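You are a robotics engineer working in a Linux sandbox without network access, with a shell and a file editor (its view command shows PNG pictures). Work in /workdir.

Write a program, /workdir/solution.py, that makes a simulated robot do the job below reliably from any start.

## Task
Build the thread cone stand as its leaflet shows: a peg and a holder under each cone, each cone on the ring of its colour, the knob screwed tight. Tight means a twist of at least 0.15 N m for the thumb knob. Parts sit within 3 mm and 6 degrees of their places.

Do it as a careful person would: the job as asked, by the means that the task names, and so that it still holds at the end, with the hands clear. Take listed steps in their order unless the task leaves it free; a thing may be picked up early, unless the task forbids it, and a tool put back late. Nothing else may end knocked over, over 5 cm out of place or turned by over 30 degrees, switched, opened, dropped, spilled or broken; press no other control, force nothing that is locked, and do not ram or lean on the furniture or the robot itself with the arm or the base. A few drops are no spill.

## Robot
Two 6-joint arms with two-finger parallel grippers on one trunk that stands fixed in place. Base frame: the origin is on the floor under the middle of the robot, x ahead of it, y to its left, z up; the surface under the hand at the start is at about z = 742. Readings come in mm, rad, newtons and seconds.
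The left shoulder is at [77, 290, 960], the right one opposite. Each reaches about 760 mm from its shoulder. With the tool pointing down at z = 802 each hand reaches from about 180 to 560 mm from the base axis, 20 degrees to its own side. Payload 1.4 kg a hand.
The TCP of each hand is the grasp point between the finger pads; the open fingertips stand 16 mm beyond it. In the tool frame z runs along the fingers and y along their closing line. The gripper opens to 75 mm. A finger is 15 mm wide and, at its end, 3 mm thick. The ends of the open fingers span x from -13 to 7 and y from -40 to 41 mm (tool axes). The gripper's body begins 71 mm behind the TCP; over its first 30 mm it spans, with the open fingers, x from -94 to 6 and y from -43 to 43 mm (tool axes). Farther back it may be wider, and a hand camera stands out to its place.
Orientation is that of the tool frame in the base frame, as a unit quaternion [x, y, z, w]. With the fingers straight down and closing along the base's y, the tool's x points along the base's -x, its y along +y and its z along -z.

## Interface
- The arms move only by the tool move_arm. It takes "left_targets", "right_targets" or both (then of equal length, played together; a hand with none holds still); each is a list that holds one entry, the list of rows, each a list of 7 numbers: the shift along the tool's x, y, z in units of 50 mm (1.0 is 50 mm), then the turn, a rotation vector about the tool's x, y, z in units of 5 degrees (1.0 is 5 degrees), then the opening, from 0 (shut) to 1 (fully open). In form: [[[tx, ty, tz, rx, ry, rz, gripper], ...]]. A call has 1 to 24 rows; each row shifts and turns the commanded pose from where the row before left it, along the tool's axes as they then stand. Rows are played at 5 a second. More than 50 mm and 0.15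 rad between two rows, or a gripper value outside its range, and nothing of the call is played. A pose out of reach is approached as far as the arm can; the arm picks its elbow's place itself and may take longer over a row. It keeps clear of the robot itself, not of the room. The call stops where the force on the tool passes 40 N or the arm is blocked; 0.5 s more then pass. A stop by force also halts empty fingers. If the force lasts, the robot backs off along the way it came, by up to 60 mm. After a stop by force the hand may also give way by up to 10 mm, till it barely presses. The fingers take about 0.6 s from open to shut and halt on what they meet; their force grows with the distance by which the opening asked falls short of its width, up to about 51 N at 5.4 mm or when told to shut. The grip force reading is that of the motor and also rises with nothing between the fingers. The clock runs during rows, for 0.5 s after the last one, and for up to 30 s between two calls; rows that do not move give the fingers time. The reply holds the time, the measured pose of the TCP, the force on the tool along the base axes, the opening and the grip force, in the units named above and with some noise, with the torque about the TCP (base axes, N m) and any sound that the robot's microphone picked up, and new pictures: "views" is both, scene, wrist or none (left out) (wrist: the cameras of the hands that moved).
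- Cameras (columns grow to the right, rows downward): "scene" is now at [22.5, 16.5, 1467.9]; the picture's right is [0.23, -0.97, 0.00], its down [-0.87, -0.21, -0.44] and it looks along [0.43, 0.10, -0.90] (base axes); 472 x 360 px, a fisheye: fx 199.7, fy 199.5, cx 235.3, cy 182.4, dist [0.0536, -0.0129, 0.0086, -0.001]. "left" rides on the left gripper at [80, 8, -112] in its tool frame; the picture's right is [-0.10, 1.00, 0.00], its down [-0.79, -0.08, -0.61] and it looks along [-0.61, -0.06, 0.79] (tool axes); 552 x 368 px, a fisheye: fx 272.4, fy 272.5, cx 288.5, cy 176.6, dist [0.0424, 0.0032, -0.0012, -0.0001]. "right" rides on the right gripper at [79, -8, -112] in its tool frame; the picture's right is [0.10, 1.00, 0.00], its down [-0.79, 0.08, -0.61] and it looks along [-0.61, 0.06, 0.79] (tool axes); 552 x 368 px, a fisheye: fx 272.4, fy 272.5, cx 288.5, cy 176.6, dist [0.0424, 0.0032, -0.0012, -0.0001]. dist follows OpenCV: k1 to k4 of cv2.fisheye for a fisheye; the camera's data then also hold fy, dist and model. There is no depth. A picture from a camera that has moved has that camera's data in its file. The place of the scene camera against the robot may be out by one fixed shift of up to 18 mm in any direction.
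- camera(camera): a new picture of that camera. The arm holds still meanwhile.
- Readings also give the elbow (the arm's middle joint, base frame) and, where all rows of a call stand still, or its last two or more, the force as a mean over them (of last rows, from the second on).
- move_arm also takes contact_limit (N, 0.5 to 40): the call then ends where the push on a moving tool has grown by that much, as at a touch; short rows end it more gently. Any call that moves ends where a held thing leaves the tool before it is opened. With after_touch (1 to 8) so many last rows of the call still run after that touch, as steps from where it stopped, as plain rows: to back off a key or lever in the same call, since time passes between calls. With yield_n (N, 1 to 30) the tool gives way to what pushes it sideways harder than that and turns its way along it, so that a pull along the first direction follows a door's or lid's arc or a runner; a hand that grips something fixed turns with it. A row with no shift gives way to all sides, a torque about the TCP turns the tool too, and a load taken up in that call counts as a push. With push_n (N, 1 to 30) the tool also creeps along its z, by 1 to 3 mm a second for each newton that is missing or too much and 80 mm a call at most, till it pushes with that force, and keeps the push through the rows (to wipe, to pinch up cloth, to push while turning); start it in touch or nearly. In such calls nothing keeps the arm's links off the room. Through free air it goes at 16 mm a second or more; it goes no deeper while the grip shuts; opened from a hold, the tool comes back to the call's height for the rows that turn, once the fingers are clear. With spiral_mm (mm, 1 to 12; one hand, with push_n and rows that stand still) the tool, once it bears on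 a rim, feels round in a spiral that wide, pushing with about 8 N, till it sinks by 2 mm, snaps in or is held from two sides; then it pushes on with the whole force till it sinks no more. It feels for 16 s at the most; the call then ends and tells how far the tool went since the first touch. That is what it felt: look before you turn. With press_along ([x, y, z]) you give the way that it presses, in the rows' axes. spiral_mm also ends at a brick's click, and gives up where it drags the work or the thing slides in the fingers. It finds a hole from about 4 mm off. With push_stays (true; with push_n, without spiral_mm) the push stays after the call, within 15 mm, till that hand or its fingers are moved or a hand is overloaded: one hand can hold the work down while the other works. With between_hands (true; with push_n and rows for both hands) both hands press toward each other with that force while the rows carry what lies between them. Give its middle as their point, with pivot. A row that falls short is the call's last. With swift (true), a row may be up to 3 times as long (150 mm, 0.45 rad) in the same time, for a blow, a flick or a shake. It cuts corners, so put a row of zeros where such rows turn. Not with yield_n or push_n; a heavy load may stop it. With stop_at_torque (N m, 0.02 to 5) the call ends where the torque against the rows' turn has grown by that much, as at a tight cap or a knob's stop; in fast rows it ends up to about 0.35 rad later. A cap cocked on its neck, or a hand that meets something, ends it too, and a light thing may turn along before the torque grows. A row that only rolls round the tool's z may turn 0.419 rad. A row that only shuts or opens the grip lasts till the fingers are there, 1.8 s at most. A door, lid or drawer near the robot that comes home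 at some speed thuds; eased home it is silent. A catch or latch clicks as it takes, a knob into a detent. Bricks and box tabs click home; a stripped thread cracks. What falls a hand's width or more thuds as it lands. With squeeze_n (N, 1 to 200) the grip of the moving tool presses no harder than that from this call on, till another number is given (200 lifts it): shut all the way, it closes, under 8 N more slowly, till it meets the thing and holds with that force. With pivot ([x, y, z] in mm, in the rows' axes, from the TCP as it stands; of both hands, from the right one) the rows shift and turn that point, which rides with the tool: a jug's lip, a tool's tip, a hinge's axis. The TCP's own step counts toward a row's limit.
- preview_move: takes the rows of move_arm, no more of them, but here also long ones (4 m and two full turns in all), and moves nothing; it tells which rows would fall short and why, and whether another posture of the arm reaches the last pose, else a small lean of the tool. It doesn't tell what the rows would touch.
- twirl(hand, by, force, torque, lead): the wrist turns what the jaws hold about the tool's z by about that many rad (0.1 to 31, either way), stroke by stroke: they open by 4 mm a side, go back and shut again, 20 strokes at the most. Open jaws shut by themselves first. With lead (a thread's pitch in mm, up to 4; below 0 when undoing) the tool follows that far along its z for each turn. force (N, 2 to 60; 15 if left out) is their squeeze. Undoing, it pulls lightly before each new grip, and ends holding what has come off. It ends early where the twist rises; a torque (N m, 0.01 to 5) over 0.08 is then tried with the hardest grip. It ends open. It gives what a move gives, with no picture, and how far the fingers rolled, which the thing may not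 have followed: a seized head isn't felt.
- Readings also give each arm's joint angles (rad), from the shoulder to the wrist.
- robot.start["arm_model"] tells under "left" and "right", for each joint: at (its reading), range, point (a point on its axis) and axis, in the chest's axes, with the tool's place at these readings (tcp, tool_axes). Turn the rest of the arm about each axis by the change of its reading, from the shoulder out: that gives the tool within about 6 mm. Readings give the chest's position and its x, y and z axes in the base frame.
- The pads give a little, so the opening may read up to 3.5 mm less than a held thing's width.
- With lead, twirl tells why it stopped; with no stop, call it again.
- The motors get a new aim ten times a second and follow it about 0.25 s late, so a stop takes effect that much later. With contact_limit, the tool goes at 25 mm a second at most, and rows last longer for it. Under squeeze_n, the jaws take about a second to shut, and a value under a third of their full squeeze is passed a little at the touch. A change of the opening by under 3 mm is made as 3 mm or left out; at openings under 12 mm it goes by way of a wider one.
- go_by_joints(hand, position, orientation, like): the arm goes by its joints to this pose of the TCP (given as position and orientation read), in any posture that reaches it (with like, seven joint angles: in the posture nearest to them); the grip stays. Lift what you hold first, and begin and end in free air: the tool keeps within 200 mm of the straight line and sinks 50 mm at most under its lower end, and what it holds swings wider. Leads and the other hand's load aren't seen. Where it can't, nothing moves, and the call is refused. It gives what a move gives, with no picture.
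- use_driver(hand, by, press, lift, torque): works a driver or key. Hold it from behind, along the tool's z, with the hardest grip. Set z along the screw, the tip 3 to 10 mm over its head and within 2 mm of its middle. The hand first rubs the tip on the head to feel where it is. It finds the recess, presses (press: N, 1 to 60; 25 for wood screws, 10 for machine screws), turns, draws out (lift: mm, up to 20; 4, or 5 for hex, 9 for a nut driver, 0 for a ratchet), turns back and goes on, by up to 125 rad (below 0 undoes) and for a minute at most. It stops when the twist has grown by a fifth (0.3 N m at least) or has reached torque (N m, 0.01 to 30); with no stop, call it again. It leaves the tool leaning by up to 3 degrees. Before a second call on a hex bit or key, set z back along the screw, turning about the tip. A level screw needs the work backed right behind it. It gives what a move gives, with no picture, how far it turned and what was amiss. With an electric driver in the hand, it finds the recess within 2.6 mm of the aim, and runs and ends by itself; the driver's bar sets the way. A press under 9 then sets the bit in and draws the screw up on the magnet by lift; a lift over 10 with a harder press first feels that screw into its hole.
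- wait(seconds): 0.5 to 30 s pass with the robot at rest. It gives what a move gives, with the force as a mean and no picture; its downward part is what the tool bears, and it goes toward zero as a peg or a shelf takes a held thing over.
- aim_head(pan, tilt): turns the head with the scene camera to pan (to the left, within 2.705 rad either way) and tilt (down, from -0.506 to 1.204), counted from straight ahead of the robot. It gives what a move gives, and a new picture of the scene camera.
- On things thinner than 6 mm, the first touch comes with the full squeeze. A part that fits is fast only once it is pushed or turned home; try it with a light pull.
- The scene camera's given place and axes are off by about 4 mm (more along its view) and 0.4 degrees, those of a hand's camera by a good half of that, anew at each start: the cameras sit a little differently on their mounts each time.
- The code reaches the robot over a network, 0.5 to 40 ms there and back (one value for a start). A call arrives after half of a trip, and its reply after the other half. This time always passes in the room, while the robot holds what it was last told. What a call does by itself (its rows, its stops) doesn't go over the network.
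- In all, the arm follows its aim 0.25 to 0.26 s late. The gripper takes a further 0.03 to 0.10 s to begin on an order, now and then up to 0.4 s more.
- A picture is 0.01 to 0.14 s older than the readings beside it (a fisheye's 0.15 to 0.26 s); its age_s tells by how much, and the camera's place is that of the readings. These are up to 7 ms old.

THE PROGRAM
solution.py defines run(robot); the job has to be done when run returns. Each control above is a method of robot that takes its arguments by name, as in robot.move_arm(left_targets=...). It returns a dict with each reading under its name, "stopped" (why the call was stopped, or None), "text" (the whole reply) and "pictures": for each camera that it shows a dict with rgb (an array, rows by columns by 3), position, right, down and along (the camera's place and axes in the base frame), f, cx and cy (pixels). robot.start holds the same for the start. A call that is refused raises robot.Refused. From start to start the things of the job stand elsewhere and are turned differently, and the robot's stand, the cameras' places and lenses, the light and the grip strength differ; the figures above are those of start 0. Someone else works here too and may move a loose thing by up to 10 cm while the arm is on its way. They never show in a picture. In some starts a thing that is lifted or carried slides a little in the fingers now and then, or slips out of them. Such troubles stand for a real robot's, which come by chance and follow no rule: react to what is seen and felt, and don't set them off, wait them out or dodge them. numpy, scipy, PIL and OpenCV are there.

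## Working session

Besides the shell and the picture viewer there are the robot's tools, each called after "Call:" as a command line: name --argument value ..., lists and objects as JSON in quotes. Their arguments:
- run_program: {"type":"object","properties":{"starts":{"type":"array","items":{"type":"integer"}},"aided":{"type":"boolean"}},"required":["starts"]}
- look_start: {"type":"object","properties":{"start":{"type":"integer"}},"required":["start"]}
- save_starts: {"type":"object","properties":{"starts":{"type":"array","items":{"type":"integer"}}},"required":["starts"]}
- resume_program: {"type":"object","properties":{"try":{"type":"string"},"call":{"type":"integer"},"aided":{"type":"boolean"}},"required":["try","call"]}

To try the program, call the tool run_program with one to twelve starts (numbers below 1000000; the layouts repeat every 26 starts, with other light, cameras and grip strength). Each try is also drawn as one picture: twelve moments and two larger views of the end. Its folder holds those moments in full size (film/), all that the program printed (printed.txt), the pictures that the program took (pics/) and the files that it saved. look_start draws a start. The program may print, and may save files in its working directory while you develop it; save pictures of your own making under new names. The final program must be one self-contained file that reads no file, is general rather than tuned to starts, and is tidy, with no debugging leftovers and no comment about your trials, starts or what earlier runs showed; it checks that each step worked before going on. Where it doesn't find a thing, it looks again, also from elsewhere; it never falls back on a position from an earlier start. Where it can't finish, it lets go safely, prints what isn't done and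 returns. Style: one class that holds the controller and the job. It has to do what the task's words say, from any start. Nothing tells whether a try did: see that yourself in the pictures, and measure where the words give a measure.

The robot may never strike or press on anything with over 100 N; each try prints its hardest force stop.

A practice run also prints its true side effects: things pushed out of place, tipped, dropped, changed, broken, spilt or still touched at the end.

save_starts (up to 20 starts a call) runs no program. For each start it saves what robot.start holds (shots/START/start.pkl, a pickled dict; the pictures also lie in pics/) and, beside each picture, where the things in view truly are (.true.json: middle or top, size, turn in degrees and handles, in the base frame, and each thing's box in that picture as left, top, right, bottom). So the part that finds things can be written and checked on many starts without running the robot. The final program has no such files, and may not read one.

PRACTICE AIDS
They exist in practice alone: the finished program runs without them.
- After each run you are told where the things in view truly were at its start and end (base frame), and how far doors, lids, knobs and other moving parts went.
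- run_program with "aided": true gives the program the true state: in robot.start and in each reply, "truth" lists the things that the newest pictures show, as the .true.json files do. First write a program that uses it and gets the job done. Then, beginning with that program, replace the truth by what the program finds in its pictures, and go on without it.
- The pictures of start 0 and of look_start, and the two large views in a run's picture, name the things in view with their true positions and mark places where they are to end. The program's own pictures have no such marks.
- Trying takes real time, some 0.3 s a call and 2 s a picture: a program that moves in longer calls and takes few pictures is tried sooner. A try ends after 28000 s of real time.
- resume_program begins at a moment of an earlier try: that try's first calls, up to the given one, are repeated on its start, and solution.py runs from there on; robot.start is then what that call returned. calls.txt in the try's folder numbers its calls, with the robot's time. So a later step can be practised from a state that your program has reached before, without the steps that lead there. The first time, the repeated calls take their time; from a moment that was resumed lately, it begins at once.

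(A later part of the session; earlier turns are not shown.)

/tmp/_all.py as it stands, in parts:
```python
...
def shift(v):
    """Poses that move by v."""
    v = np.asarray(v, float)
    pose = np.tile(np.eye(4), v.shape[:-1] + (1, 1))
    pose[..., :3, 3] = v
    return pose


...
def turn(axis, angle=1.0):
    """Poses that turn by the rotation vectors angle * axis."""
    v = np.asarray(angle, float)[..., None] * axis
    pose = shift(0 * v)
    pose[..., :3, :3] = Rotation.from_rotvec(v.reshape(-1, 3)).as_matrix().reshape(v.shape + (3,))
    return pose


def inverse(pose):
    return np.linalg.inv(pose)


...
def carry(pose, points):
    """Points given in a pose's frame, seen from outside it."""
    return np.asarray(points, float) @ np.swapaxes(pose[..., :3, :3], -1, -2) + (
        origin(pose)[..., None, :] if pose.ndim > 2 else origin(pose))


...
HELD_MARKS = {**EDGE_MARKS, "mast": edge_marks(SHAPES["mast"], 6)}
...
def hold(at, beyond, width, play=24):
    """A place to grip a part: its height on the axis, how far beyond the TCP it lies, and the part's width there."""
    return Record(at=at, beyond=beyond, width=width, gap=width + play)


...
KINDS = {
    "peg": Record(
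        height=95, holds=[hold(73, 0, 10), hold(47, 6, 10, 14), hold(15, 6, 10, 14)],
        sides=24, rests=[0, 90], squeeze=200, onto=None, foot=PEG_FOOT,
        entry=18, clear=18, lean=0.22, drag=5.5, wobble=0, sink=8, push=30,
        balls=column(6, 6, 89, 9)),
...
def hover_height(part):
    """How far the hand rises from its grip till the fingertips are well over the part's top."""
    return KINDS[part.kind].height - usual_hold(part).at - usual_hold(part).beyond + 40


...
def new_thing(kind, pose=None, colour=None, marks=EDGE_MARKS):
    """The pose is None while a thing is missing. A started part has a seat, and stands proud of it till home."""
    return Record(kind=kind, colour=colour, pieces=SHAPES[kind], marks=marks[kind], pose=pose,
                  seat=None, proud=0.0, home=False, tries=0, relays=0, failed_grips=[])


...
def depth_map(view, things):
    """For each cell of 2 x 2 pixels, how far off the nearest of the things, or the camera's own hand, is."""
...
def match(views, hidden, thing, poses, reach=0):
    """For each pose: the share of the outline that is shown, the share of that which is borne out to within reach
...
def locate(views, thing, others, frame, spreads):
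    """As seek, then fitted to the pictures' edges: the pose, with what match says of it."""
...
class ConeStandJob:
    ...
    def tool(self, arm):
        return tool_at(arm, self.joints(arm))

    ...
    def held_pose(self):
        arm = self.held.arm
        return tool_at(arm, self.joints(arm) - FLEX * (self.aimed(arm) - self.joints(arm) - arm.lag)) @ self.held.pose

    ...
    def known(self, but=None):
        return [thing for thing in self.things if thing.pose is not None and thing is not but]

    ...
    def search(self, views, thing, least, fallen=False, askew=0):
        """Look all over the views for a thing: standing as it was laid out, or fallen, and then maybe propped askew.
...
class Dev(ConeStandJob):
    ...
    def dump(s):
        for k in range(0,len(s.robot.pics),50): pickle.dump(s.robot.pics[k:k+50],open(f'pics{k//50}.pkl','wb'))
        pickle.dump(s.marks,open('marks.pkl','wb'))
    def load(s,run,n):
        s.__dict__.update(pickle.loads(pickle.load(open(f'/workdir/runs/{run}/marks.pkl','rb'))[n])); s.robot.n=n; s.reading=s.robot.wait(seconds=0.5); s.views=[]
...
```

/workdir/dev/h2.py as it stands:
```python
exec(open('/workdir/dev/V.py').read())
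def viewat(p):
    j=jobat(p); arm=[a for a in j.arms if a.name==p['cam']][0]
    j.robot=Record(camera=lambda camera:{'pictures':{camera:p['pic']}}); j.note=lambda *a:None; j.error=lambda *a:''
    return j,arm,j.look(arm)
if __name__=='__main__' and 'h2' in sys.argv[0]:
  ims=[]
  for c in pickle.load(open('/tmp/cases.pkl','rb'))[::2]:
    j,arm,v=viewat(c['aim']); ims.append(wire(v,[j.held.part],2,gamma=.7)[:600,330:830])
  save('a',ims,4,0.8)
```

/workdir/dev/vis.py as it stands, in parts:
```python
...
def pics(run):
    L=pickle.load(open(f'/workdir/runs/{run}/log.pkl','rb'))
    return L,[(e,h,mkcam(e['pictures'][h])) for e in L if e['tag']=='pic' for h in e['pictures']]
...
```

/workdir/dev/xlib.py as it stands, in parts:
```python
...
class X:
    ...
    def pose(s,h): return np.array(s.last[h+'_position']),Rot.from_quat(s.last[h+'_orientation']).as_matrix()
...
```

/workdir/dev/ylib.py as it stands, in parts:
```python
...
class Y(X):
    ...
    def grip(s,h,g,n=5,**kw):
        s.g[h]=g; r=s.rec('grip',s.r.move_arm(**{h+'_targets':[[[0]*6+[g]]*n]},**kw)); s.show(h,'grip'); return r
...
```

```bash
cd /workdir; cat src/d_motion.py
```

```text
# ---------------------------------------------------------------------------------------------------- the job

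class ConeStandJob:
    """Drives the robot through the leaflet's steps. A step that goes wrong raises RuntimeError and is tried anew."""

    def __init__(self, robot):
        self.robot = robot
        self.reading = robot.start
        self.random = np.random.default_rng(0)
        self.arms = [self.new_arm("left", -1), self.new_arm("right", 1)]
        self.trunk = new_thing("trunk", np.eye(4))
        self.base, self.leaflet, self.rack = new_thing("base"), new_thing("leaflet"), new_thing("rack")
        self.things = [self.trunk, self.base, self.leaflet, self.rack]
        self.things += [new_thing("cone", colour=colour) for colour in RINGS]
        self.things += [new_thing(kind) for kind in ["mast"] + ["peg"] * 4 + ["cross"] + ["holder"] * 4 + ["knob"]]
        self.table = 742.0
        self.table_tones = {}
        self.worktop = None
        self.foreseen = []
        self.held = self.errand = None

    # ------------------------------------------------------------------------------------------------ moving

    def new_arm(self, name, side):
        """An arm as its readings have it (given), and as it is found to be (root, offsets, drift, camera mount)."""
        root = shift([60, -300 * side, 960])
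        arm = Record(name=name, side=side, given=Record(side=side, root=root), root=root, offsets=np.zeros(6),
                     drift=np.zeros(3), lag=np.zeros(6), gap=FULL_GAP, astray=False)
        arm.aim = self.read_tool(arm)
        arm.mount = arm.given.mount = inverse(arm.aim) @ camera_pose(self.reading["pictures"][name])
        return arm

    def other(self, arm):
        return self.arms[arm is self.arms[0]]

    def read_tool(self, arm):
        axes = Rotation.from_quat(self.reading[arm.name + "_orientation"]).as_rotvec()
        return shift(self.reading[arm.name + "_position"]) @ turn(axes)

    def joints(self, arm, given=None):
        """The true joint angles now, or those that go with a pose in the terms of the readings."""
        q = joints_for(arm.given, self.read_tool(arm) if given is None else given)
        return q + misread(arm, q) + sag(arm, q)

    def gap(self, arm):
        return self.reading[arm.name + "_finger_gap"]

    def holds(self, arm):
        return self.held is not None and self.held.arm is arm

    def is_parked(self, arm):
        return np.abs(self.joints(arm) - PARKED).max() < 0.15

    def aimed(self, arm):
        return self.joints(arm, arm.aim)

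    def tool(self, arm):
        return tool_at(arm, self.joints(arm))

    def play(self, arm, aims=(), gap=None, hold=1, **options):
        """Send the joints' aims through these angles, a row for each. Returns why the robot stopped, if it did."""
        if gap is not None:
            arm.gap = gap
        steps = []
        for q in aims:
            unbent = read = q - sag(arm, q)
            for _ in range(5):
                read = unbent - misread(arm, read)
            target, pieces = tool_at(arm.given, read), 2
            while pieces > 1:
                rest = inverse(arm.aim) @ target
                move, spin = origin(rest), rotation_vector(rest)
                pieces = np.ceil(max(np.linalg.norm(move) / 49, np.linalg.norm(spin) / 0.148, 0.5))
                steps.append(np.round(np.r_[move / 50, np.degrees(spin) / 5] / pieces, 3))
                arm.aim = arm.aim @ shift(steps[-1][:3] * 50) @ turn(np.radians(steps[-1][3:] * 5))
        rows = [[*step.tolist(), arm.gap / FULL_GAP] for step in steps + [np.zeros(6)] * hold]
        for first in range(0, len(rows), 24):
            self.reading = self.robot.move_arm(**{arm.name + "_targets": [rows[first:first + 24]]}, **options)
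            arm.astray |= "out of reach" in self.reading["text"]
            if self.reading["stopped"]:
                arm.aim, arm.lag = self.read_tool(arm), np.zeros(6)
                return self.reading["stopped"]
        return None

    def move(self, arm, aims=(), gap=None, hold=1, **options):
        stopped = self.play(arm, aims, gap, hold, **options)
        if stopped:
            raise RuntimeError(f"the {arm.name} arm was stopped: {stopped}")

    def follow(self, arm, path, gap=None, speed=1.0):
        """Go through free air along a path of joint angles, easing in and out."""
        for _ in range(2):
            corners = np.vstack([self.aimed(arm), path])
            dense = np.vstack([np.linspace(a, b, 30) for a, b in zip(corners, corners[1:])])
            steps = inverse(tool_at(arm, dense[:-1])) @ tool_at(arm, dense[1:])
            rows = np.r_[0, np.cumsum(np.max([np.linalg.norm(origin(steps), axis=1) / 45,
                                              np.linalg.norm(rotation_vector(steps), axis=1) / 0.135,
                                              np.abs(np.diff(dense, axis=0)).max(1) / 0.16], axis=0) / speed + 1e-9)]
            count = int(rows[-1] + 2.8)
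            pace = np.minimum(np.minimum(np.arange(count) + 1, count - np.arange(count)) / 2.5, 1)
            marks = np.cumsum(pace) / pace.sum() * rows[-1]
            self.move(arm, np.stack([np.interp(marks, rows, column) for column in dense.T], 1), gap, hold=2)
            if not arm.astray:
                arm.lag = self.aimed(arm) - self.joints(arm)
                return
            arm.aim, arm.astray, path = self.read_tool(arm), False, corners[-1:]
        raise RuntimeError(f"the {arm.name} arm could not get where it was sent")

    def go(self, arm, goal, gap=None):
        """Take an arm to these joint angles, round all that is known and high over what may have been moved."""
        loaded = self.holds(arm)
        width = self.held.place.width if loaded else gap or arm.gap

        def room(q):
            return self.clearance(arm, q, width, loaded, other_joints=self.joints(self.other(arm)))

        def over(q):
            tool = tool_at(arm, q)
            bottom = lowest(self.held.part, tool @ self.held.pose) if loaded else carry(tool, 16 * Z)[2]
            lifts = np.arange(self.table + 140 - bottom, 10, -20)
            raised = joints_for(arm, rises(np.r_[lifts, 0]) @ tool)
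            rooms = room(raised)
            return raised[:-1][rooms[:-1] > min(rooms[-1], TRAVEL_ROOM) - 3][:1]

        off = misread(arm, self.joints(arm))
        start = np.clip(self.joints(arm), JOINT_LOW + np.maximum(off, 0) + 0.02, JOINT_HIGH + np.minimum(off, 0) - 0.02)
        stations = [start, *over(start), *over(goal), goal]
        self.follow(arm, np.vstack([self.route(arm, a, b, room) for a, b in zip(stations, stations[1:])]), gap)

    def park(self, but=None):
        for arm in self.arms:
            if arm is not but and not self.is_parked(arm):
                self.go(arm, PARKED)

    def travel(self, arm, goal, gap=None):
        """As go, with the other arm out of the way."""
        self.park(but=arm)
        self.go(arm, goal, gap)

    def line(self, arm, target, gap=None, speed=0.5):
        """Move the tool straight to a pose, allowing for how far the joints trail their aims."""
        start = self.tool(arm)
        shares = np.linspace(0, 1, 6)[1:]
        poses = (shift(origin(start) + shares[:, None] * origin(target - start))
                 @ turn(rotation_vector(target @ inverse(start)), shares) @ turn(rotation_vector(start)))
        self.follow(arm, joints_for(arm, poses) + arm.lag, gap, speed)

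    def settle(self, arm, target, tolerance=1.5):
        """Nudge the tool till the readings put it at the pose. Returns False if something holds it up."""
        for _ in range(3):
            if np.abs(origin(target - self.tool(arm))).max() < tolerance:
                return True
            aim = self.aimed(arm) + 0.9 * (joints_for(arm, target) - self.joints(arm))
            if origin(target - tool_at(arm, aim))[2] < MOST_LAG:
                self.move(arm, [aim])
                arm.lag = self.aimed(arm) - self.joints(arm)
        return origin(self.tool(arm) - target)[2] < 5

    def held_pose(self):
        arm = self.held.arm
        return tool_at(arm, self.joints(arm) - FLEX * (self.aimed(arm) - self.joints(arm) - arm.lag)) @ self.held.pose

    def bear(self, steps, hold=1, **options):
        """Lead the held part through steps (pose, force at its foot[, torque]), as far as what it touches lets it."""
        arm, aims = self.held.arm, []
        for pose, *load in steps:
            q = joints_for(arm, pose @ inverse(self.held.pose))
            aims.append(q + arm.lag + (1 + FLEX) * joint_give(arm, q, origin(pose), *load))
        return self.play(arm, aims, hold=hold, **options)

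    # ------------------------------------------------------------------------------------------------ planning

    def clearance(self, arm, q, gap, loaded=False, ignore=(), other_joints=PARKED):
        """The least room round the arm at each set of joint angles, up to ROOMY; below zero where it can't go."""
        q = np.asarray(q)
        in_hand = hand_balls(gap)
        if loaded:
            balls = np.array(KINDS[self.held.part.kind].balls, float)
            in_hand = np.vstack([in_hand, np.c_[carry(self.held.pose, balls[:, :3]), balls[:, 3]]])
        result = np.minimum(joint_room(arm, q) * 300, ROOMY)
        possible = result > 0
        if not possible.any():
            return result
        middles, radii = arm_balls(arm, q[possible], in_hand)
        middles[:, :FINGERTIP_BALLS, 2] += 14
        radii = np.broadcast_to(radii, middles.shape[:2])
        room = middles[..., 2] - radii - self.table
        for thing in self.known() + self.foreseen:
            if any(thing is other for other in ignore) or self.held and thing is self.held.part:
                continue
            for piece in thing.pieces:
                frame = thing.pose @ piece.frame
                reach = np.abs(frame[:3, :3]) @ piece.half + ROOMY + 55
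                near = middles[..., 2] < frame[2, 3] + reach[2]
                for axis in (0, 1):
                    near &= np.abs(middles[..., axis] - frame[axis, 3]) < reach[axis]
                if thing.kind == "trunk":
                    near[:, -1] = False
                if near.any():
                    gaps = distance(piece, carry(inverse(frame), middles[near])) - radii[near]
                    room[near] = np.minimum(room[near], gaps)
        count = len(in_hand)
        own = distance(SHOULDER, middles[:, :count] - origin(arm.root) - origin(SHOULDER.frame)) - radii[:, :count]
        room[:, :count] = np.minimum(room[:, :count], own)
        close = middles[:, :count, 0].min(1) < 240
        if close.any():
            room[close, 0] = np.minimum(room[close, 0], room_by_readings(arm, q[possible][close]))
        for ball, radius in zip(*arm_balls(self.other(arm), other_joints, WHOLE_HAND)):
            room = np.minimum(room, np.linalg.norm(middles - ball, axis=-1) - radius - radii)
        result[possible] = np.minimum(result[possible], room.min(1))
        return result

    def route(self, arm, start, goal, room):
        """A clear path of joint angles from start to goal: the shortest through a cloud of random stations."""
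        ends = np.array([start, goal])
        end_room = room(ends)

        def is_clear(a, b, wanted):
            q = np.linspace(a, b, int(np.abs(b - a).max() / 0.03) + 2)
            slack = end_room - 3 + 60 * np.maximum(np.abs(q[:, None] - ends).max(-1) - 0.05, 0)
            return np.all(room(q) >= np.minimum(slack.min(1), wanted))

        if is_clear(start, goal, TRAVEL_ROOM):
            return ends[1:]
        for wanted, spread in ((TRAVEL_ROOM, 0.15), (TRAVEL_ROOM, 0.3), (12, 0.3), (8, 0.5)):
            shares = np.clip(self.random.uniform(-0.4, 1.4, (300, 1)), 0, 1)
            scatter = self.random.normal([0, -0.8, 0, 0, 0, 0], 1, (300, 6)) * self.random.uniform(0.3, 1.5, (300, 1))
            cloud = start + shares * (goal - start) + spread * scatter
            raised = joints_for(arm, rises([30, 60, 100, 150, 200])[:, None] @ tool_at(arm, ends))
            cloud = np.vstack([raised.reshape(-1, 6), cloud])
            nodes = np.vstack([ends, cloud[room(cloud) >= wanted][:90]])
            lengths = np.linalg.norm((nodes[:, None] - nodes) * [1.5, 1.5, 1, 1, 1, 0.7], axis=-1) + 0.05
            lengths[0, 1] = lengths[1, 0] = np.inf
            checked = set()
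            for _ in range(250):
                cost, before = dijkstra(lengths, indices=1, return_predecessors=True)
                if np.isinf(cost[0]):
                    break
                path = [0]
                while path[-1] != 1:
                    path.append(before[path[-1]])
                for a, b in zip(path, path[1:]):
                    if (a, b) not in checked and not is_clear(nodes[a], nodes[b], wanted):
                        lengths[a, b] = lengths[b, a] = np.inf
                        break
                    checked.add((a, b))
                else:
                    return nodes[path[1:]]
        raise RuntimeError(f"the {arm.name} arm has no clear way")

    def rate(self, arm, part, poses, place=None):
        """How good each row of tool poses is for handling the part: the room round the arm, less for a big twist.

        It is below zero where the room is too tight to plan on, and endlessly so where there is none.
        """
        q = joints_for(arm, poses)
        room = self.clearance(arm, q, (place or usual_hold(part)).gap, ignore=[part]).min(-1)
        score = np.minimum(room, 20) + 0.1 * room - 1.5 * np.abs(q[..., 0, 5]) - 2 * np.abs(q[..., 0, 4] - np.pi / 2)
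        return np.select([room >= LEAST_ROOM, room > 0], [score + 10, score - 50], -np.inf)

    def rate_picks(self, arm, part, pose, tilts=TILTS, place=None):
        """Scores and tool poses for gripping a part at a pose, by tilt and way round.

        They are lower where a fingertip would scrape the table, where the part is hidden from the hand's camera,
        and near grips that have failed.
        """
        place = place or usual_hold(part)
        tools = pose @ grip_poses(part, tilts, place)
        too_deep = lowest(part, pose) - origin(tools @ shift(18.5 * Z))[..., 2:]
        tools = tools @ shift(-np.clip(too_deep, 0, 12) * Z)
        lifts = rises(np.linspace(0, hover_height(part), 4))
        scores = self.rate(arm, part, lifts @ tools[:, :, None], place)
        fingertips = carry(tools, [(0, side * (place.gap / 2 + 3), 16) for side in (-1, 1)])
        scores[fingertips[..., 2].min(-1) < self.table] -= 40
        sights = np.linspace(origin(lifts[-1] @ tools[scores > 0] @ arm.mount), origin(tools[scores > 0]), 12)
        scores[scores > 0] *= np.where(room_at(sights[:-1], self.known(part)).min(0) > 0, 1, 0.4)
        for failed in part.failed_grips:
            near = np.linalg.norm((tools - failed) * [1, 1, 1, 0.02], axis=(-2, -1)) < 0.8
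            scores[near] -= 0.6 * np.abs(scores[near])
        return scores, tools

    def rate_leans(self, arm, part, goal, tools, ways):
        """Scores for leaning a part in these ways over its goal, at which the tool would have these poses."""
        spec = KINDS[part.kind]
        leaned = about(origin(goal), turn(np.cross(Z, ways), spec.lean)) @ tools[..., None, :, :]
        return self.rate(arm, part, rises([spec.entry, spec.clear + 12]) @ leaned[..., None, :, :])

    def rate_fits(self, arm, part, goal, grips, leaning=True):
        """Scores and lean directions for fitting a part at its goal, for tool poses given in the part's frame."""
        spec, tools = KINDS[part.kind], goal @ grips
        lifts = rises(np.linspace(0, max(spec.clear + 20, hover_height(part)), 5))
        score = self.rate(arm, part, lifts @ tools[..., None, :, :])
        q = joints_for(arm, tools)
        push = np.where(tools[..., 2, 2] < -np.cos(STEEP), spec.push, min(spec.push, 10))
        score[joint_room(arm, q + push[..., None] * [0, 0, 0.004, 0.005, 0, 0]) < 0] -= 60
        across = unit(tools[..., :3, 1] * [1, 1, 0])
        ways = np.stack([np.cross(across, Z), np.cross(Z, across)], -2)
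        if spec.lean and leaning:
            leans = self.rate_leans(arm, part, goal, tools, ways)
            score = np.minimum(score, leans.max(-1) + 2)
            return score, np.take_along_axis(ways, leans.argmax(-1)[..., None, None], -2)[..., 0, :]
        return score, ways[..., 0, :]

    def plan(self, parts, goals):
        """For every part and goal, the best way to pick the one and fit it at the other with one hand."""
        plans = {}
        handy = -0.06 * np.abs(np.degrees(TILTS) - 15) - 0.1 * np.maximum(np.degrees(TILTS) - 35, 0)
        for arm in self.arms:
            fits = [self.rate_fits(arm, parts[0], goal, grip_poses(parts[0]))[0].max(1) for goal in goals]
            for i, part in enumerate(parts):
                picks, tools = self.rate_picks(arm, part, part.pose)
                for j, fit in enumerate(fits):
                    score = np.minimum(picks.max(1), fit) + 0.2 * (picks.max(1) + fit) + handy
                    k = score.argmax()
                    if np.isfinite(score[k]) and ((i, j) not in plans or score[k] > plans[i, j].score):
                        grip = inverse(part.pose) @ tools[k, picks[k].argmax()]
                        plans[i, j] = Record(score=score[k], arm=arm, part=part, grip=grip, tilt=TILTS[k])
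        return plans
```

```bash
cd /workdir; cat > dev/u2.py <<'E'
exec(open('/workdir/dev/h2.py').read())
import re,collections
os.makedirs('/tmp/hold',exist_ok=True); idx=[]
for d in sorted(glob.glob('/workdir/runs/0[3-9]*/pics0.pkl')):
    run=d.split('/')[-2]; H={}; missed=False
    for l in open(os.path.dirname(d)+'/notes.txt'):
        if '=====' in l or 'RELAY' in l: missed=False
        if 'MISSED' in l: missed=True
        m=re.search(r'^ *(\d+) .* hold .* err \[([^]]*)\] tilt ([\d.]+)/(\d+) -> \[([^]]*)\] tilt ([\d.]+)/',l)
        if m: H[int(m[1])]=(np.array(m[2].split(),float),float(m[3]),int(m[4]),np.array(m[5].split(),float),float(m[6]),missed)
    if not H: continue
    for p in pics(run):
        if p['n'] in H:
            try: j,arm,v=viewat(p)
            except Exception as e: print(run,e); break
            if not j.held or not hasattr(j.held,'grip') or not hasattr(j.held,'place'): continue
            part=j.held.part; e0,t0,tt,e1,t1,ms=H[p['n']]; mid=KINDS[part.kind].height/2*Z
            true=carry(part.pose,mid)-e0; slid=carry(j.held.grip@inverse(j.tool(arm)),true)-mid
            f=f"/tmp/hold/{run}_{p['n']}.pkl"; pickle.dump(p,open(f,'wb'))
            idx.append(dict(f=f,kind=part.kind,true=true,tilt=tt,slid=slid,e0=e0,e1=e1,t0=t0,t1=t1,missed=ms))
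pickle.dump(idx,open('/tmp/hold.pkl','wb'))
print(collections.Counter(c['kind'] for c in idx))
print(collections.Counter(c['kind'] for c in idx if np.linalg.norm(c['slid'])>7))
for c in idx:
    if (np.linalg.norm(c['e0'])>7 or np.linalg.norm(c['e1'])>7) and not('054_start155' in c['f'] and c['tilt']>20): print(c['f'][10:-4],c['kind'],c['slid'],c['e0'],'->',c['e1'],c['t0'],c['t1'],c['tilt'],c['missed'])
E
python dev/u2.py
```

```text
Counter({'cone': 152, 'knob': 130, 'peg': 75, 'holder': 75, 'mast': 58, 'cross': 21})
Counter({'mast': 19, 'cone': 17, 'holder': 1})
044_start160_291 cone [ 7.8  2.9 -2.6] [2.9 7.3 3.9] -> [1.  4.4 4.2] 0.8 0.7 1 False
044_start160_325 cone [ 1.4 -8.6 -4.3] [0.6 8.5 4.5] -> [-0.7  4.3  5.1] 1.3 1.0 1 False
044_start160_348 cone [ 7.8 -2.7  0. ] [-0.2 -2.8  8.6] -> [-0.7 -1.6  6.5] 94.8 94.9 105 False
044_start160_443 cone [-4.4  2.5  1.1] [ 0.8  3.9 -5.8] -> [ 2.1  2.9 -0.5] 95.3 90.8 88 False
044_start160_511 cone [ 0.6 -4.7  0.1] [6.6 0.7 1.6] -> [7.2 0.3 1.6] 1.6 1.5 1 False
044_start169_268 cone [-1.8  0.8 -3.4] [ 0.1 -2.7  0.9] -> [ -0.1  -2.5 -21.3] 96.0 96.0 96 False
051_start121_365 cone [-1.1  3.4 -7.8] [ 0.6 -3.5  9.2] -> [ 0.1 -3.8  9. ] 1.1 1.3 3 False
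051_start121_454 cone [ 11.6  -2.2 -29.4] [-10.4   1.5  32.2] -> [-7.3  1.2 26.1] 2.1 4.9 1 False
051_start121_456 cone [  8.4  -1.2 -28.8] [-0.7  2.3 25.7] -> [-0.7  2.3 25.4] 0.8 0.9 5 False
051_start121_463 cone [ 11.4  -2.  -28. ] [-0.4  5.2 24.9] -> [-0.7  6.8 22.8] 1.1 3.3 3 True
051_start121_469 cone [ 13.2  -3.1 -27.3] [-0.5 10.2 21.8] -> [-0.7  5.1 23.7] 0.6 7.8 3 True
051_start121_471 cone [ 13.6  -3.1 -27.5] [-0.8  2.5 24.3] -> [-0.6  2.6 24.5] 0.9 0.9 5 True
051_start121_476 cone [ 20.1  -5.8 -27.1] [-0.1  9.3 25.4] -> [-0.4  9.6 25.6] 0.5 0.4 4 True
051_start121_488 cone [ 15.6  -2.7 -26.6] [-1.6  4.7 24.2] -> [-1.4  4.8 21.8] 1.1 2.0 3 True
051_start121_494 cone [ 18.7  -4.3 -25.9] [-0.9  9.1 21.3] -> [-1.4 10.8 18.9] 0.8 4.1 3 True
051_start121_500 cone [ 16.8  -4.3 -26.5] [-0.9 10.3 18.6] -> [-1.4 12.4 15.1] 0.4 5.8 6 True
051_start121_540 cone [  5.8  -2.3 -28.2] [-5.5  2.1 30.1] -> [-4.7  1.3 13.2] 2.0 2.7 0 False
051_start121_542 cone [  3.3  -0.9 -28. ] [-0.7  1.6 13. ] -> [-1.   1.7 12.7] 0.8 0.8 2 False
051_start154_463 cone [ 2.1 -2.6 -5.4] [-3.4  0.5  6.1] -> [-3.1 -0.8  5.6] 0.4 0.6 0 False
054_start155_182 mast [ -0.8   0.5 -26.7] [ 1.1 -0.9 27.4] -> [ 0.6 -1.2 27.3] 1.0 1.1 1 False
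054_start155_184 mast [ -1.4  -1.2 -26.5] [ 2.3 -1.3 27.1] -> [ 1.6 -1.4 16.8] 0.6 0.7 1 False
054_start155_186 mast [ -1.9  -1.  -26.5] [ 1.4 -2.  16.8] -> [ 0.2 -2.2 17.6] 0.8 1.2 1 False
054_start155_192 mast [ -0.8   1.6 -27.2] [-2.6 -1.3 18.3] -> [38.7  6.4 31.1] 1.0 44.6 1 True
054_start155_718 cone [-6.1  5.6 -1.9] [7.  0.7 1.2] -> [6.5 0.9 2.9] 2.3 2.2 2 False
```

```bash
cd /workdir; cat > dev/u3.py <<'E'
exec(open('/workdir/dev/h2.py').read())
from multiprocessing import Pool
idx=pickle.load(open('/tmp/hold.pkl','rb'))
def one(c):
    j,arm,v=viewat(pickle.load(open(c['f'],'rb'))); part=j.held.part; tool=j.tool(arm); t=time.time()
    if '054_start155' in c['f'] and c['kind']=='mast' or '051_start121' in c['f'] and np.linalg.norm(c['slid'])>15: j.held.pose=inverse(j.held.grip); part.pose=j.held_pose()
    tilt=np.arctan2(j.held.pose[0,2],j.held.pose[2,2]); pads,others=tool@shift(j.held.place.beyond*Z)@turn(Y,tilt),j.known(part); hidden=[depth_map(v,others)]
    def f(d,sp): return locate([v],new_thing(part.kind,shift(-d*Z)@part.pose,part.colour,HELD_MARKS),others,pads,sp)
    ways=[f(0,[0.8,0.5,0.5,0.2,0.2,0.3]),f(0,[2,0.4,2.5,0.3,8,0.5]),f(0,[2,0.4,2.5,0.3,16,0.5])]+[f(d,[1,0.5,2,0.2,1,0.3]) for d in np.arange(6,min(hover_height(part)-24,40),6)]
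    ev=match([v],hidden,new_thing(part.kind,part.pose,part.colour,HELD_MARKS),np.array([w.pose for w in ways]),1.5).evidence
    return dict(c,ev=ev,err=np.array([carry(w.pose,KINDS[part.kind].height/2*Z)-c['true'] for w in ways]),tl=np.array([np.degrees(np.arccos(w.pose[2,2].clip(-1,1))) for w in ways]),sc=np.array([w.score for w in ways]),t=time.time()-t)
if __name__=='__main__':
    R=Pool(2).map(one,idx); pickle.dump(R,open('/tmp/holdres.pkl','wb')); print(np.mean([r['t'] for r in R]))
    for r in R:
        k=3+r['ev'][3:].argmax()
        if np.linalg.norm(r['err'][0])>12 or r['ev'][k]-r['ev'][0]>0.06: print(r['f'][10:-4],r['kind'],r['err'][0],(r['ev']*100).round().astype(int).tolist(),r['err'][k])
E
time python dev/u3.py
```

```text
0.5091252387619765
044_start160_348 cone [-0.7 -1.7  6.5] [40, 61, 61, 57, 45, -17, -13, -14, -18] [ 4.4 -2.1  1. ]
044_start160_389 cone [ 0.6 -2.5  3.9] [43, 62, 62, 60, 56, 24, 9, -1, -3] [ 0.5 -2.4  0.1]
044_start162_62 mast [-0.9  1.3 -2.3] [48, 60, 60, 61, 39, 35, 42, 25, 21] [-1.1  1.3 -3.2]
044_start169_268 cone [-0.2 -2.8  1. ] [-31, -19, -15, -27, -24, -20, -18, -19, -20] [ -0.   -1.9 -23.7]
050_start222_61 peg [-2.7  4.6 -0.8] [49, 65, 64, 63, 35, 31, 29, 30, 30] [-2.6  0.9 -1.2]
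051_start121_365 cone [ 0.1 -3.8  9. ] [42, 52, 52, 52, 52, 36, 26, 24, 7] [ 0.1 -3.1  3.5]
051_start121_454 cone [-12.3   2.5  29.7] [10, 34, 34, 14, 15, 29, 31, 31, 24] [-5.2  1.6  6. ]
051_start121_456 cone [-0.4  5.3 29.1] [7, 28, 24, 25, 28, 31, 29, 27, 17] [-2.   4.3 14. ]
051_start121_463 cone [-1.  10.1 29. ] [5, 24, 24, 23, 26, 31, 25, 26, 27] [-1.   6.1 15.6]
051_start121_469 cone [-0.9 14.2 27.9] [21, 25, 24, 25, 25, 25, 21, 12, 16] [-1.  14.6 16.8]
051_start121_471 cone [-0.2  9.4 29.2] [3, 24, 27, 12, 18, 23, 31, 48, 36] [-1.1  1.8  3.1]
051_start121_476 cone [-0.5 15.7 30.2] [3, 23, 23, 7, 17, 26, 23, 15, 30] [ 0.  10.5 -7.3]
051_start121_488 cone [-1.4 11.1 28.7] [7, 24, 24, 11, 19, 34, 44, 19, 32] [-1.7  3.9  7.4]
051_start121_494 cone [-1.4 15.6 28.2] [6, 24, 26, 9, 31, 41, 24, 27, 26] [-1.4 10.5 13.8]
051_start121_500 cone [ 0.1 14.2 27.3] [10, 20, 20, 21, 30, 23, 22, 21, 16] [-1.3 13.3 18.5]
051_start121_540 cone [-3.2  1.5 28.5] [17, 31, 35, 32, 41, 49, 56, 51, 38] [-3.   0.9  5.2]
051_start121_542 cone [-0.8  0.6 28.1] [1, 27, 22, 28, 31, 35, 45, 47, 48] [-0.7 -1.7 -0.1]
051_start154_463 cone [-3.1 -0.8  5.6] [45, 54, 54, 54, 55, 36, 34, 9, 4] [-3.1  1.6  0.1]
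051_start155_152 peg [-3.8 -2.4  3. ] [50, 70, 70, 69, 68, 47, 45, 45, 24] [-0.7  0.6 -2.2]
051_start178_76 peg [ 3.7 -4.1  0.1] [61, 72, 72, 71, 65, 35, 33, 33, 27] [ 5.1 -2.8 -0.7]
051_start178_279 holder [ 0.5  1.9 -1.2] [34, 45, 45, 45, 1, -14] [ 0.9  2.6 -2.2]
054_start121_130 peg [-3.6  0.4 -1.9] [43, 55, 56, 54, 41, 34, 31, 29, 19] [ 0.1 -0.8 -4.5]
054_start121_192 mast [-0.2  0.5 -1.3] [54, 54, 54, 61, 41, 51, 51, 27, 21] [-0.5  0.6 -4.3]
054_start121_194 mast [ 1.3  1.4 -1.7] [47, 47, 57, 57, 36, 39, 39, 17, 15] [ 0.7  1.5 -3.1]
054_start121_208 mast [ 0.5 -0.9 -1.6] [49, 49, 49, 59, 32, 39, 39, 16, 17] [-0.3 -0.7 -2.4]
054_start131_508 cone [ 0.2 -0.4  3.7] [44, 52, 52, 52, 39, 34, 27, 14, 2] [ 0.1 -0.4  0.6]
054_start155_182 mast [ 0.4 -1.2 27. ] [35, 41, 38, 36, 40, 43, 47, 46, 46] [-0.3 -1.1 -2.6]
054_start155_184 mast [ 1.7 -1.4 26.9] [19, 33, 36, 33, 35, 34, 39, 39, 36] [ 1.5 -1.3 -3.1]
054_start155_186 mast [-0.  -2.2 26.3] [18, 33, 22, 41, 31, 35, 39, 40, 38] [ 0.2 -2.2 18.3]
054_start155_192 mast [-2.9 -1.  26.7] [17, 37, 38, 35, 32, 32, 37, 37, 35] [-1.9 -1.1 -2.2]
054_start155_194 mast [-3.3 17.1 20.7] [24, 23, 29, 24, 12, 11, 11, 9, 24] [ -2.1   9.  -17.8]
054_start155_200 mast [-3.2 16.8 20.3] [21, 23, 33, 16, 16, 11, 10, 10, 24] [ -2.1   9.6 -18.6]
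054_start155_207 mast [-2.4 19.4 19.6] [23, 23, 26, 23, 13, 11, 11, 10, 25] [ -1.1  11.  -19. ]
054_start155_215 mast [-3.2 16.4 20.5] [21, 21, 31, 21, 10, 11, 8, 7, 17] [-3.3 18.5 16.8]
054_start155_223 mast [-2.9 17.4 20.5] [21, 22, 36, 9, 11, 9, 10, 8, 16] [ -2.   11.6 -16.9]
054_start155_244 mast [-1.9 18.7 20.8] [22, 21, 36, 21, 10, 11, 10, 8, 15] [-2.  21.  16.8]
054_start155_253 mast [-3.3 13.7 23.6] [33, 33, 38, 33, 21, 21, 20, 21, 29] [-3.2 14.1 20.3]
054_start155_260 mast [-3.3 14.5 22.4] [32, 33, 37, 33, 22, 23, 22, 21, 30] [-3.3 15.5 19.8]
054_start155_268 mast [-2.2 14.6 23.7] [33, 33, 60, 32, 21, 21, 22, 21, 31] [-2.3 15.7 21.2]
054_start155_275 mast [-2.6 15.6 23.6] [33, 33, 33, 32, 21, 22, 20, 22, 30] [-2.6 16.6 21.1]
054_start155_282 mast [-3.4 14.  23.1] [33, 35, 60, 38, 22, 22, 21, 20, 28] [-3.2 14.3 19.5]
054_start155_291 mast [-1.9 16.8 23.3] [32, 33, 60, 32, 22, 21, 22, 22, 31] [-1.9 17.7 21. ]
054_start155_298 mast [-3.7 13.6 23.6] [33, 33, 60, 34, 20, 22, 20, 20, 25] [-3.7 14.  20.4]
054_start155_318 mast [-1.8 12.2 26.9] [23, 41, 43, 40, 38, 19, 17, 15, 16] [-2.5 16.8 21.4]
054_start155_328 mast [-2.5  8.5 29.2] [17, 37, 32, 24, 14, 17, 18, 17, 15] [-3.1 12.1 23.3]
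054_start155_581 cone [-0.7 -2.4  3.4] [35, 63, 63, 64, 63, 23, 8, 8, -3] [-0.7 -1.7 -0.5]
real	2m31.991s
user	4m30.618s
sys	0m2.750s
```

```bash
cd /workdir; cat > dev/u4.py <<'E'
import re,glob,collections,numpy as np
np.set_printoptions(precision=2,suppress=True,linewidth=200)
E=collections.defaultdict(list);V=collections.defaultdict(list);T=collections.defaultdict(list)
for f in sorted(glob.glob('/workdir/runs/0[3-9]*/notes.txt')):
    if f.split('/')[-2]<'035': continue
    k=None
    for l in open(f):
        if '=====' in l: k=re.search('peg|mast|holder|cone|cross|knob',l)[0]
        if m:=re.search(r' eased \[([^]]*)\]',l): v=np.array(m[1].split(),float); E[k].append((np.hypot(*v[:2]),v[2]))
        if m:=re.search(r' touch \[([^]]*)\]',l):
            if '054_start155' not in f: v=np.array(m[1].split(),float); T[k].append(v[2])
        if m:=re.search(r'VERIFY.*\] (\S+) (\S+) true \[([^]]*)\]',l):
            v=np.array(m[3].split(),float); V[k,np.hypot(*v[:2])<6].append(float(m[1]))
for k,v in E.items(): v=np.array(v); print('eased',k,len(v),np.sort(v[:,0])[-6:],np.sort(v[:,1])[:6])
for k,v in T.items(): print('touch',k,len(v),np.sort(v)[:6],np.sort(v)[-4:])
for k,v in V.items(): print('verify',k,len(v),np.sort(v)[:10],np.median(v))
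E
python dev/u4.py; cat dev/m15.py dev/m14.py; grep -c . runs/054_start155/calls.txt; sed -n 196,210p runs/054_start155/calls.txt | cut -c1-150
```

```text
eased peg 128 [3.31 3.49 4.22 4.95 5.24 9.43] [-37.2 -32.9 -24.5 -16.7 -16.6 -15.4]
eased mast 46 [ 3.85  4.1   5.52  8.    9.2  41.78] [-29.5  -2.   -1.4  -1.3  -1.2  -0.9]
eased holder 115 [3.52 3.59 3.91 4.41 4.95 6.44] [0.5 0.6 0.7 0.8 0.8 0.8]
eased cone 286 [ 7.64  8.01  8.03  9.44 10.42 11.35] [-8.6 -6.8 -2.7 -2.2 -1.9 -1.9]
eased cross 27 [ 2.08  2.12  2.22  2.67  2.79 32.26] [-42.    0.1   1.7   1.9   1.9   1.9]
touch peg 112 [-5.6 -5.1 -4.6 -4.5 -4.5 -4.5] [1.2 1.2 1.4 1.7]
touch mast 114 [-14.6 -14.3 -14.1 -14.1 -13.9 -13.5] [1.4 1.5 1.7 4. ]
touch holder 105 [-11.9 -10.6 -10.3 -10.1 -10.1  -9.5] [0.4 0.5 0.5 0.7]
touch cross 26 [-14.3 -12.5 -11.5  -9.8  -7.1  -6.8] [-1.1 -1.1 -1.1  0.9]
touch knob 111 [-4.6 -4.2 -4.2 -4.2 -3.7 -3.7] [1.3 1.8 2.3 3.2]
verify ('peg', np.True_) 177 [0.38 0.38 0.41 0.41 0.47 0.48 0.48 0.5  0.54 0.62] 0.95
verify ('mast', np.True_) 45 [0.73 0.74 0.78 0.79 0.8  0.8  0.8  0.81 0.81 0.82] 0.87
verify ('holder', np.True_) 135 [0.33 0.75 0.75 0.75 0.75 0.75 0.75 0.76 0.76 0.76] 0.88
verify ('cone', np.True_) 390 [0.65 0.65 0.66 0.67 0.67 0.67 0.68 0.69 0.69 0.69] 0.87
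verify ('cross', np.True_) 26 [0.81 0.85 0.86 0.86 0.87 0.87 0.88 0.88 0.88 0.88] 0.885
verify ('knob', np.True_) 118 [0.62 0.66 0.66 0.66 0.67 0.7  0.7  0.74 0.74 0.76] 0.875
verify ('cone', np.False_) 65 [0.01 0.01 0.01 0.01 0.02 0.02 0.02 0.02 0.02 0.02] 0.27
verify ('mast', np.False_) 2 [0.43 0.66] 0.545
verify ('cross', np.False_) 2 [0.05 0.2 ] 0.125
class Var(Aided):
    def rate_fits(s,arm,part,goal,grips,leaning=True):
        a,b=Aided.rate_fits(s,arm,part,goal,grips,leaning); t=np.arctan2(-grips[0][2,0],-grips[0][2,2])
        return np.where(a>20,a+300-300*abs(t-s.want),a),b
    def push_home(s,goal):
        arm,tool=s.held.arm,goal@inverse(s.held.pose)
        if s.var==0: return Aided.push_home(s,goal)
        for h in (10,6,3): s.settle(arm,shift(h*Z)@tool,.7)
        s.trace('slid',goal,X)
        if s.var==1: s.bear([(shift(h*Z)@goal,0*Z) for h in (1.5,0,-1.5)])
        if s.var==3: s.bear([(shift(h*Z)@goal,0*Z) for h in (1.5,0)])
        s.trace('landed',goal,X); s.trace('eased',goal,X)
        if s.var>=2: s.move(arm,gap=s.held.place.gap,hold=3)
        return True
def main(job):
    job.__class__=Var
    run={n:r for r in ('051_start155','051_start178','051_start131') for n in [max(pickle.load(open(f'/workdir/runs/{r}/marks.pkl','rb')))]}
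    for r in ('051_start155','051_start178','051_start131'):
        w=[l.split() for l in open(f'/workdir/runs/{r}/notes.txt') if 'MARK' in l][-1]
        if abs(float(w[1])-job.robot.start.get('clock',job.robot.wait(seconds=.5)['clock']))<2.5: job.load(r,int(w[0]))
    job.QUIET=True
    for want in (-.3,.2,.7):
        for p in job.fitted('cone'):
            for job.var in range(4):
                job.want=want; job.note('VAR',job.var)
                job.finish(p)
class Redo(Aided):
    def leave(s,goal,felt):
        p=s.held.part; Aided.leave(s,goal,felt)
        if p.kind=='cone' and p.tries==1: p.home=False
def main(job):
    job.__class__=Redo
    for t in job.things:
        if t.kind in('cross','knob'): t.home=True
    job.QUIET=True
    job.run()
912
196 364.0 s move_arm
197 365.9 s move_arm
198 367.9 s move_arm
199 369.6 s move_arm
200 369.6 s camera
201 371.9 s move_arm
202 373.4 s move_arm
203 374.4 s move_arm
204 376.1 s move_arm
205 378.1 s move_arm
206 379.8 s move_arm
207 379.8 s camera
208 382.1 s move_arm
209 383.0 s move_arm
210 383.9 s move_arm
```

```bash
cd /workdir; grep -E " eased \[.* -(1[0-9]|[2-9][0-9])\.[0-9 ]\] rot" runs/0{3[5-9],4,5}*/notes.txt | cut -c6-90; grep -E "VERIFY (peg|holder|mast).*\] 0\.([0-5].|6[0-6]) " runs/0{3[5-9],4,5}*/notes.txt | cut -c6-140;  grep -E "VERIFY .* cone.*\] 0\.([4-5].|3[5-9]) " runs/0{3[5-9],4,5}*/notes.txt | cut -c6-140 | head -20
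```

```text
035_start115/notes.txt: 139  288.4    eased [ -0.3  -0.7 -16.6] rot [ 0.4 -0.8  0.3] 
035_start118/notes.txt: 190  372.4    eased [  0.4   1.4 -15.4] rot [ 0.6 -0.8  0. ] 
035_start120/notes.txt: 221  419.6    eased [ -0.4   1.2 -37.2] rot [-0.2 -0.3 -0. ] 
035_start122/notes.txt: 125  271.0    eased [ -4.8  -1.2 -15. ] rot [ 0.2 -0.3  0.3] 
038_start149/notes.txt: 133  272.0    eased [ -1.4  -0.4 -16.7] rot [-0.3 -0.3 -0.5] 
038_start154/notes.txt: 194  364.1    eased [ -0.3  -0.5 -13.3] rot [ 0.3  0.2 -0.2] 
040_start142/notes.txt: 164  324.1    eased [ -1.   -0.6 -24.5] rot [-0.5 -0.4  0.1] 
040_start165/notes.txt: 190  357.4    eased [  1.2  -0.2 -12.6] rot [ 0.7 -1.1  0.5] 
051_start131/notes.txt:  81  179.2    eased [ -8.8   3.4 -32.9] rot [-0.7 -1.4  0.5] 
054_start155/notes.txt: 336  583.2    eased [-27.9  31.1 -29.5] rot [0.8 1.2 0.1] F [
054_start155/notes.txt: 817 1341.9    eased [-22.1 -23.5 -42. ] rot [ 0.6 -1.2  0. ] 
038_start149/notes.txt: 122  251.5 VERIFY peg 11.38 [0.1 0.  6.8] 0.65 1.00 true [-0.2 -0.8 12.5] tilt 1 base [465.0, -47.0, 762.0] 82.
038_start149/notes.txt: 122  251.5 VERIFY peg 11.38 [ 0.1 -0.   9.8] 0.65 1.00 true [-0.2 -0.8 12.5] tilt 1 base [465.0, -47.0, 762.0] 
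038_start152/notes.txt: 174  337.6 VERIFY peg 0.00 [-0.3 -0.   2.4] 0.62 1.00 true [-0.8 -0.3  0.5] tilt 1 base [386.0, 67.0, 747.0] -8
038_start154/notes.txt: 188  353.0 VERIFY peg 13.03 [-0.3  0.2 -0.4] 0.38 1.00 true [ 0.3 -0.5 12.5] tilt 1 base [328.0, -38.0, 761.0] 
038_start154/notes.txt: 188  353.0 VERIFY peg 13.03 [-0.2  0.2 17.1] 0.38 1.00 true [ 0.3 -0.5 12.5] tilt 1 base [328.0, -38.0, 761.0] 
040_start155/notes.txt: 181  344.8 VERIFY peg 0.00 [-0.1  0.  -1.8] 0.54 1.00 true [-0.9 -0.6  0.5] tilt 1 base [457.0, 115.0, 745.0] -
040_start180/notes.txt: 116  242.5 VERIFY peg 7.88 [ 0.1 -0.   4.9] 0.48 1.00 true [ 0.6 -0.7  8.5] tilt 1 base [328.0, -39.0, 761.0] 8
040_start180/notes.txt: 116  242.5 VERIFY peg 7.88 [ 0.1 -0.1  8. ] 0.48 1.00 true [ 0.6 -0.7  8.5] tilt 1 base [328.0, -39.0, 761.0] 8
043_start191/notes.txt: 287  531.4 VERIFY mast 0.00 [ 1.  -5.3 -3.8] 0.66 0.72 true [-15.8 120.3 -84. ] tilt 105 base [401.0, -171.0, 7
051_start154/notes.txt: 175  335.1 VERIFY peg 9.19 [-0.4  0.3  3.1] 0.41 1.00 true [-1.8  0.2  9.5] tilt 2 base [327.0, -38.0, 761.0] 8
051_start154/notes.txt: 175  335.1 VERIFY peg 9.19 [-0.4  0.2  6.1] 0.41 1.00 true [-1.8  0.2  9.5] tilt 2 base [327.0, -38.0, 761.0] 8
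051_start155/notes.txt: 175  329.9 VERIFY peg 0.00 [-0.   0.3 -2.7] 0.50 1.00 true [-1.9 -0.4  0.5] tilt 2 base [457.0, 115.0, 745.0] -
054_start155/notes.txt: 174  329.2 VERIFY peg 0.00 [-0.1 -0.   1. ] 0.47 1.00 true [-0.8  0.4  0.5] tilt 0 base [457.0, 115.0, 745.0] -
054_start155/notes.txt: 341  587.7 VERIFY mast 0.00 [ 0.3  0.  -0.2] 0.43 1.00 true [ 30.4 -34.8 -79. ] tilt 90 base [457.0, 115.0, 745
054_start155/notes.txt: 530  883.6 VERIFY holder 18.01 [ -0.1   0.5 -12.1] 0.33 0.67 true [ 0.4  1.2 18. ] tilt 1 base [457.0, 115.0, 7
043_start191/notes.txt: 565 1142.9 VERIFY blue cone 13.52 [-1.7 -0.2 21.1] 0.35 1.00 true [-94.2  22.6 -46. ] tilt 113 base [401.0, -17
054_start155/notes.txt: 631 1026.4 VERIFY yellow cone 14.11 [-0.6 -0.6 13.4] 0.36 1.00 true [ -0.5 -12.9  14. ] tilt 15 base [457.0, 11
054_start155/notes.txt: 631 1026.4 VERIFY yellow cone 14.11 [-1.3 -0.6 14.6] 0.37 1.00 true [ -0.5 -12.9  14. ] tilt 15 base [457.0, 11
054_start155/notes.txt: 658 1081.0 VERIFY yellow cone 14.60 [-1.5 -0.  19.4] 0.37 1.00 true [  0.1 -15.1  13. ] tilt 17 base [457.0, 11
054_start155/notes.txt: 685 1135.0 VERIFY yellow cone 19.40 [-1.7 -0.8 10.3] 0.40 1.00 true [  0.1 -15.1  12. ] tilt 17 base [457.0, 11
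054_start155/notes.txt: 685 1135.0 VERIFY yellow cone 19.40 [-1.1  0.2 20.1] 0.38 1.00 true [  0.1 -15.1  12. ] tilt 17 base [457.0, 11
054_start155/notes.txt: 757 1254.4 VERIFY red cone 0.00 [ 1.   2.  10.8] 0.54 0.88 true [-8.4 -8.4 11. ] tilt 15 base [457.0, 115.0, 74
```

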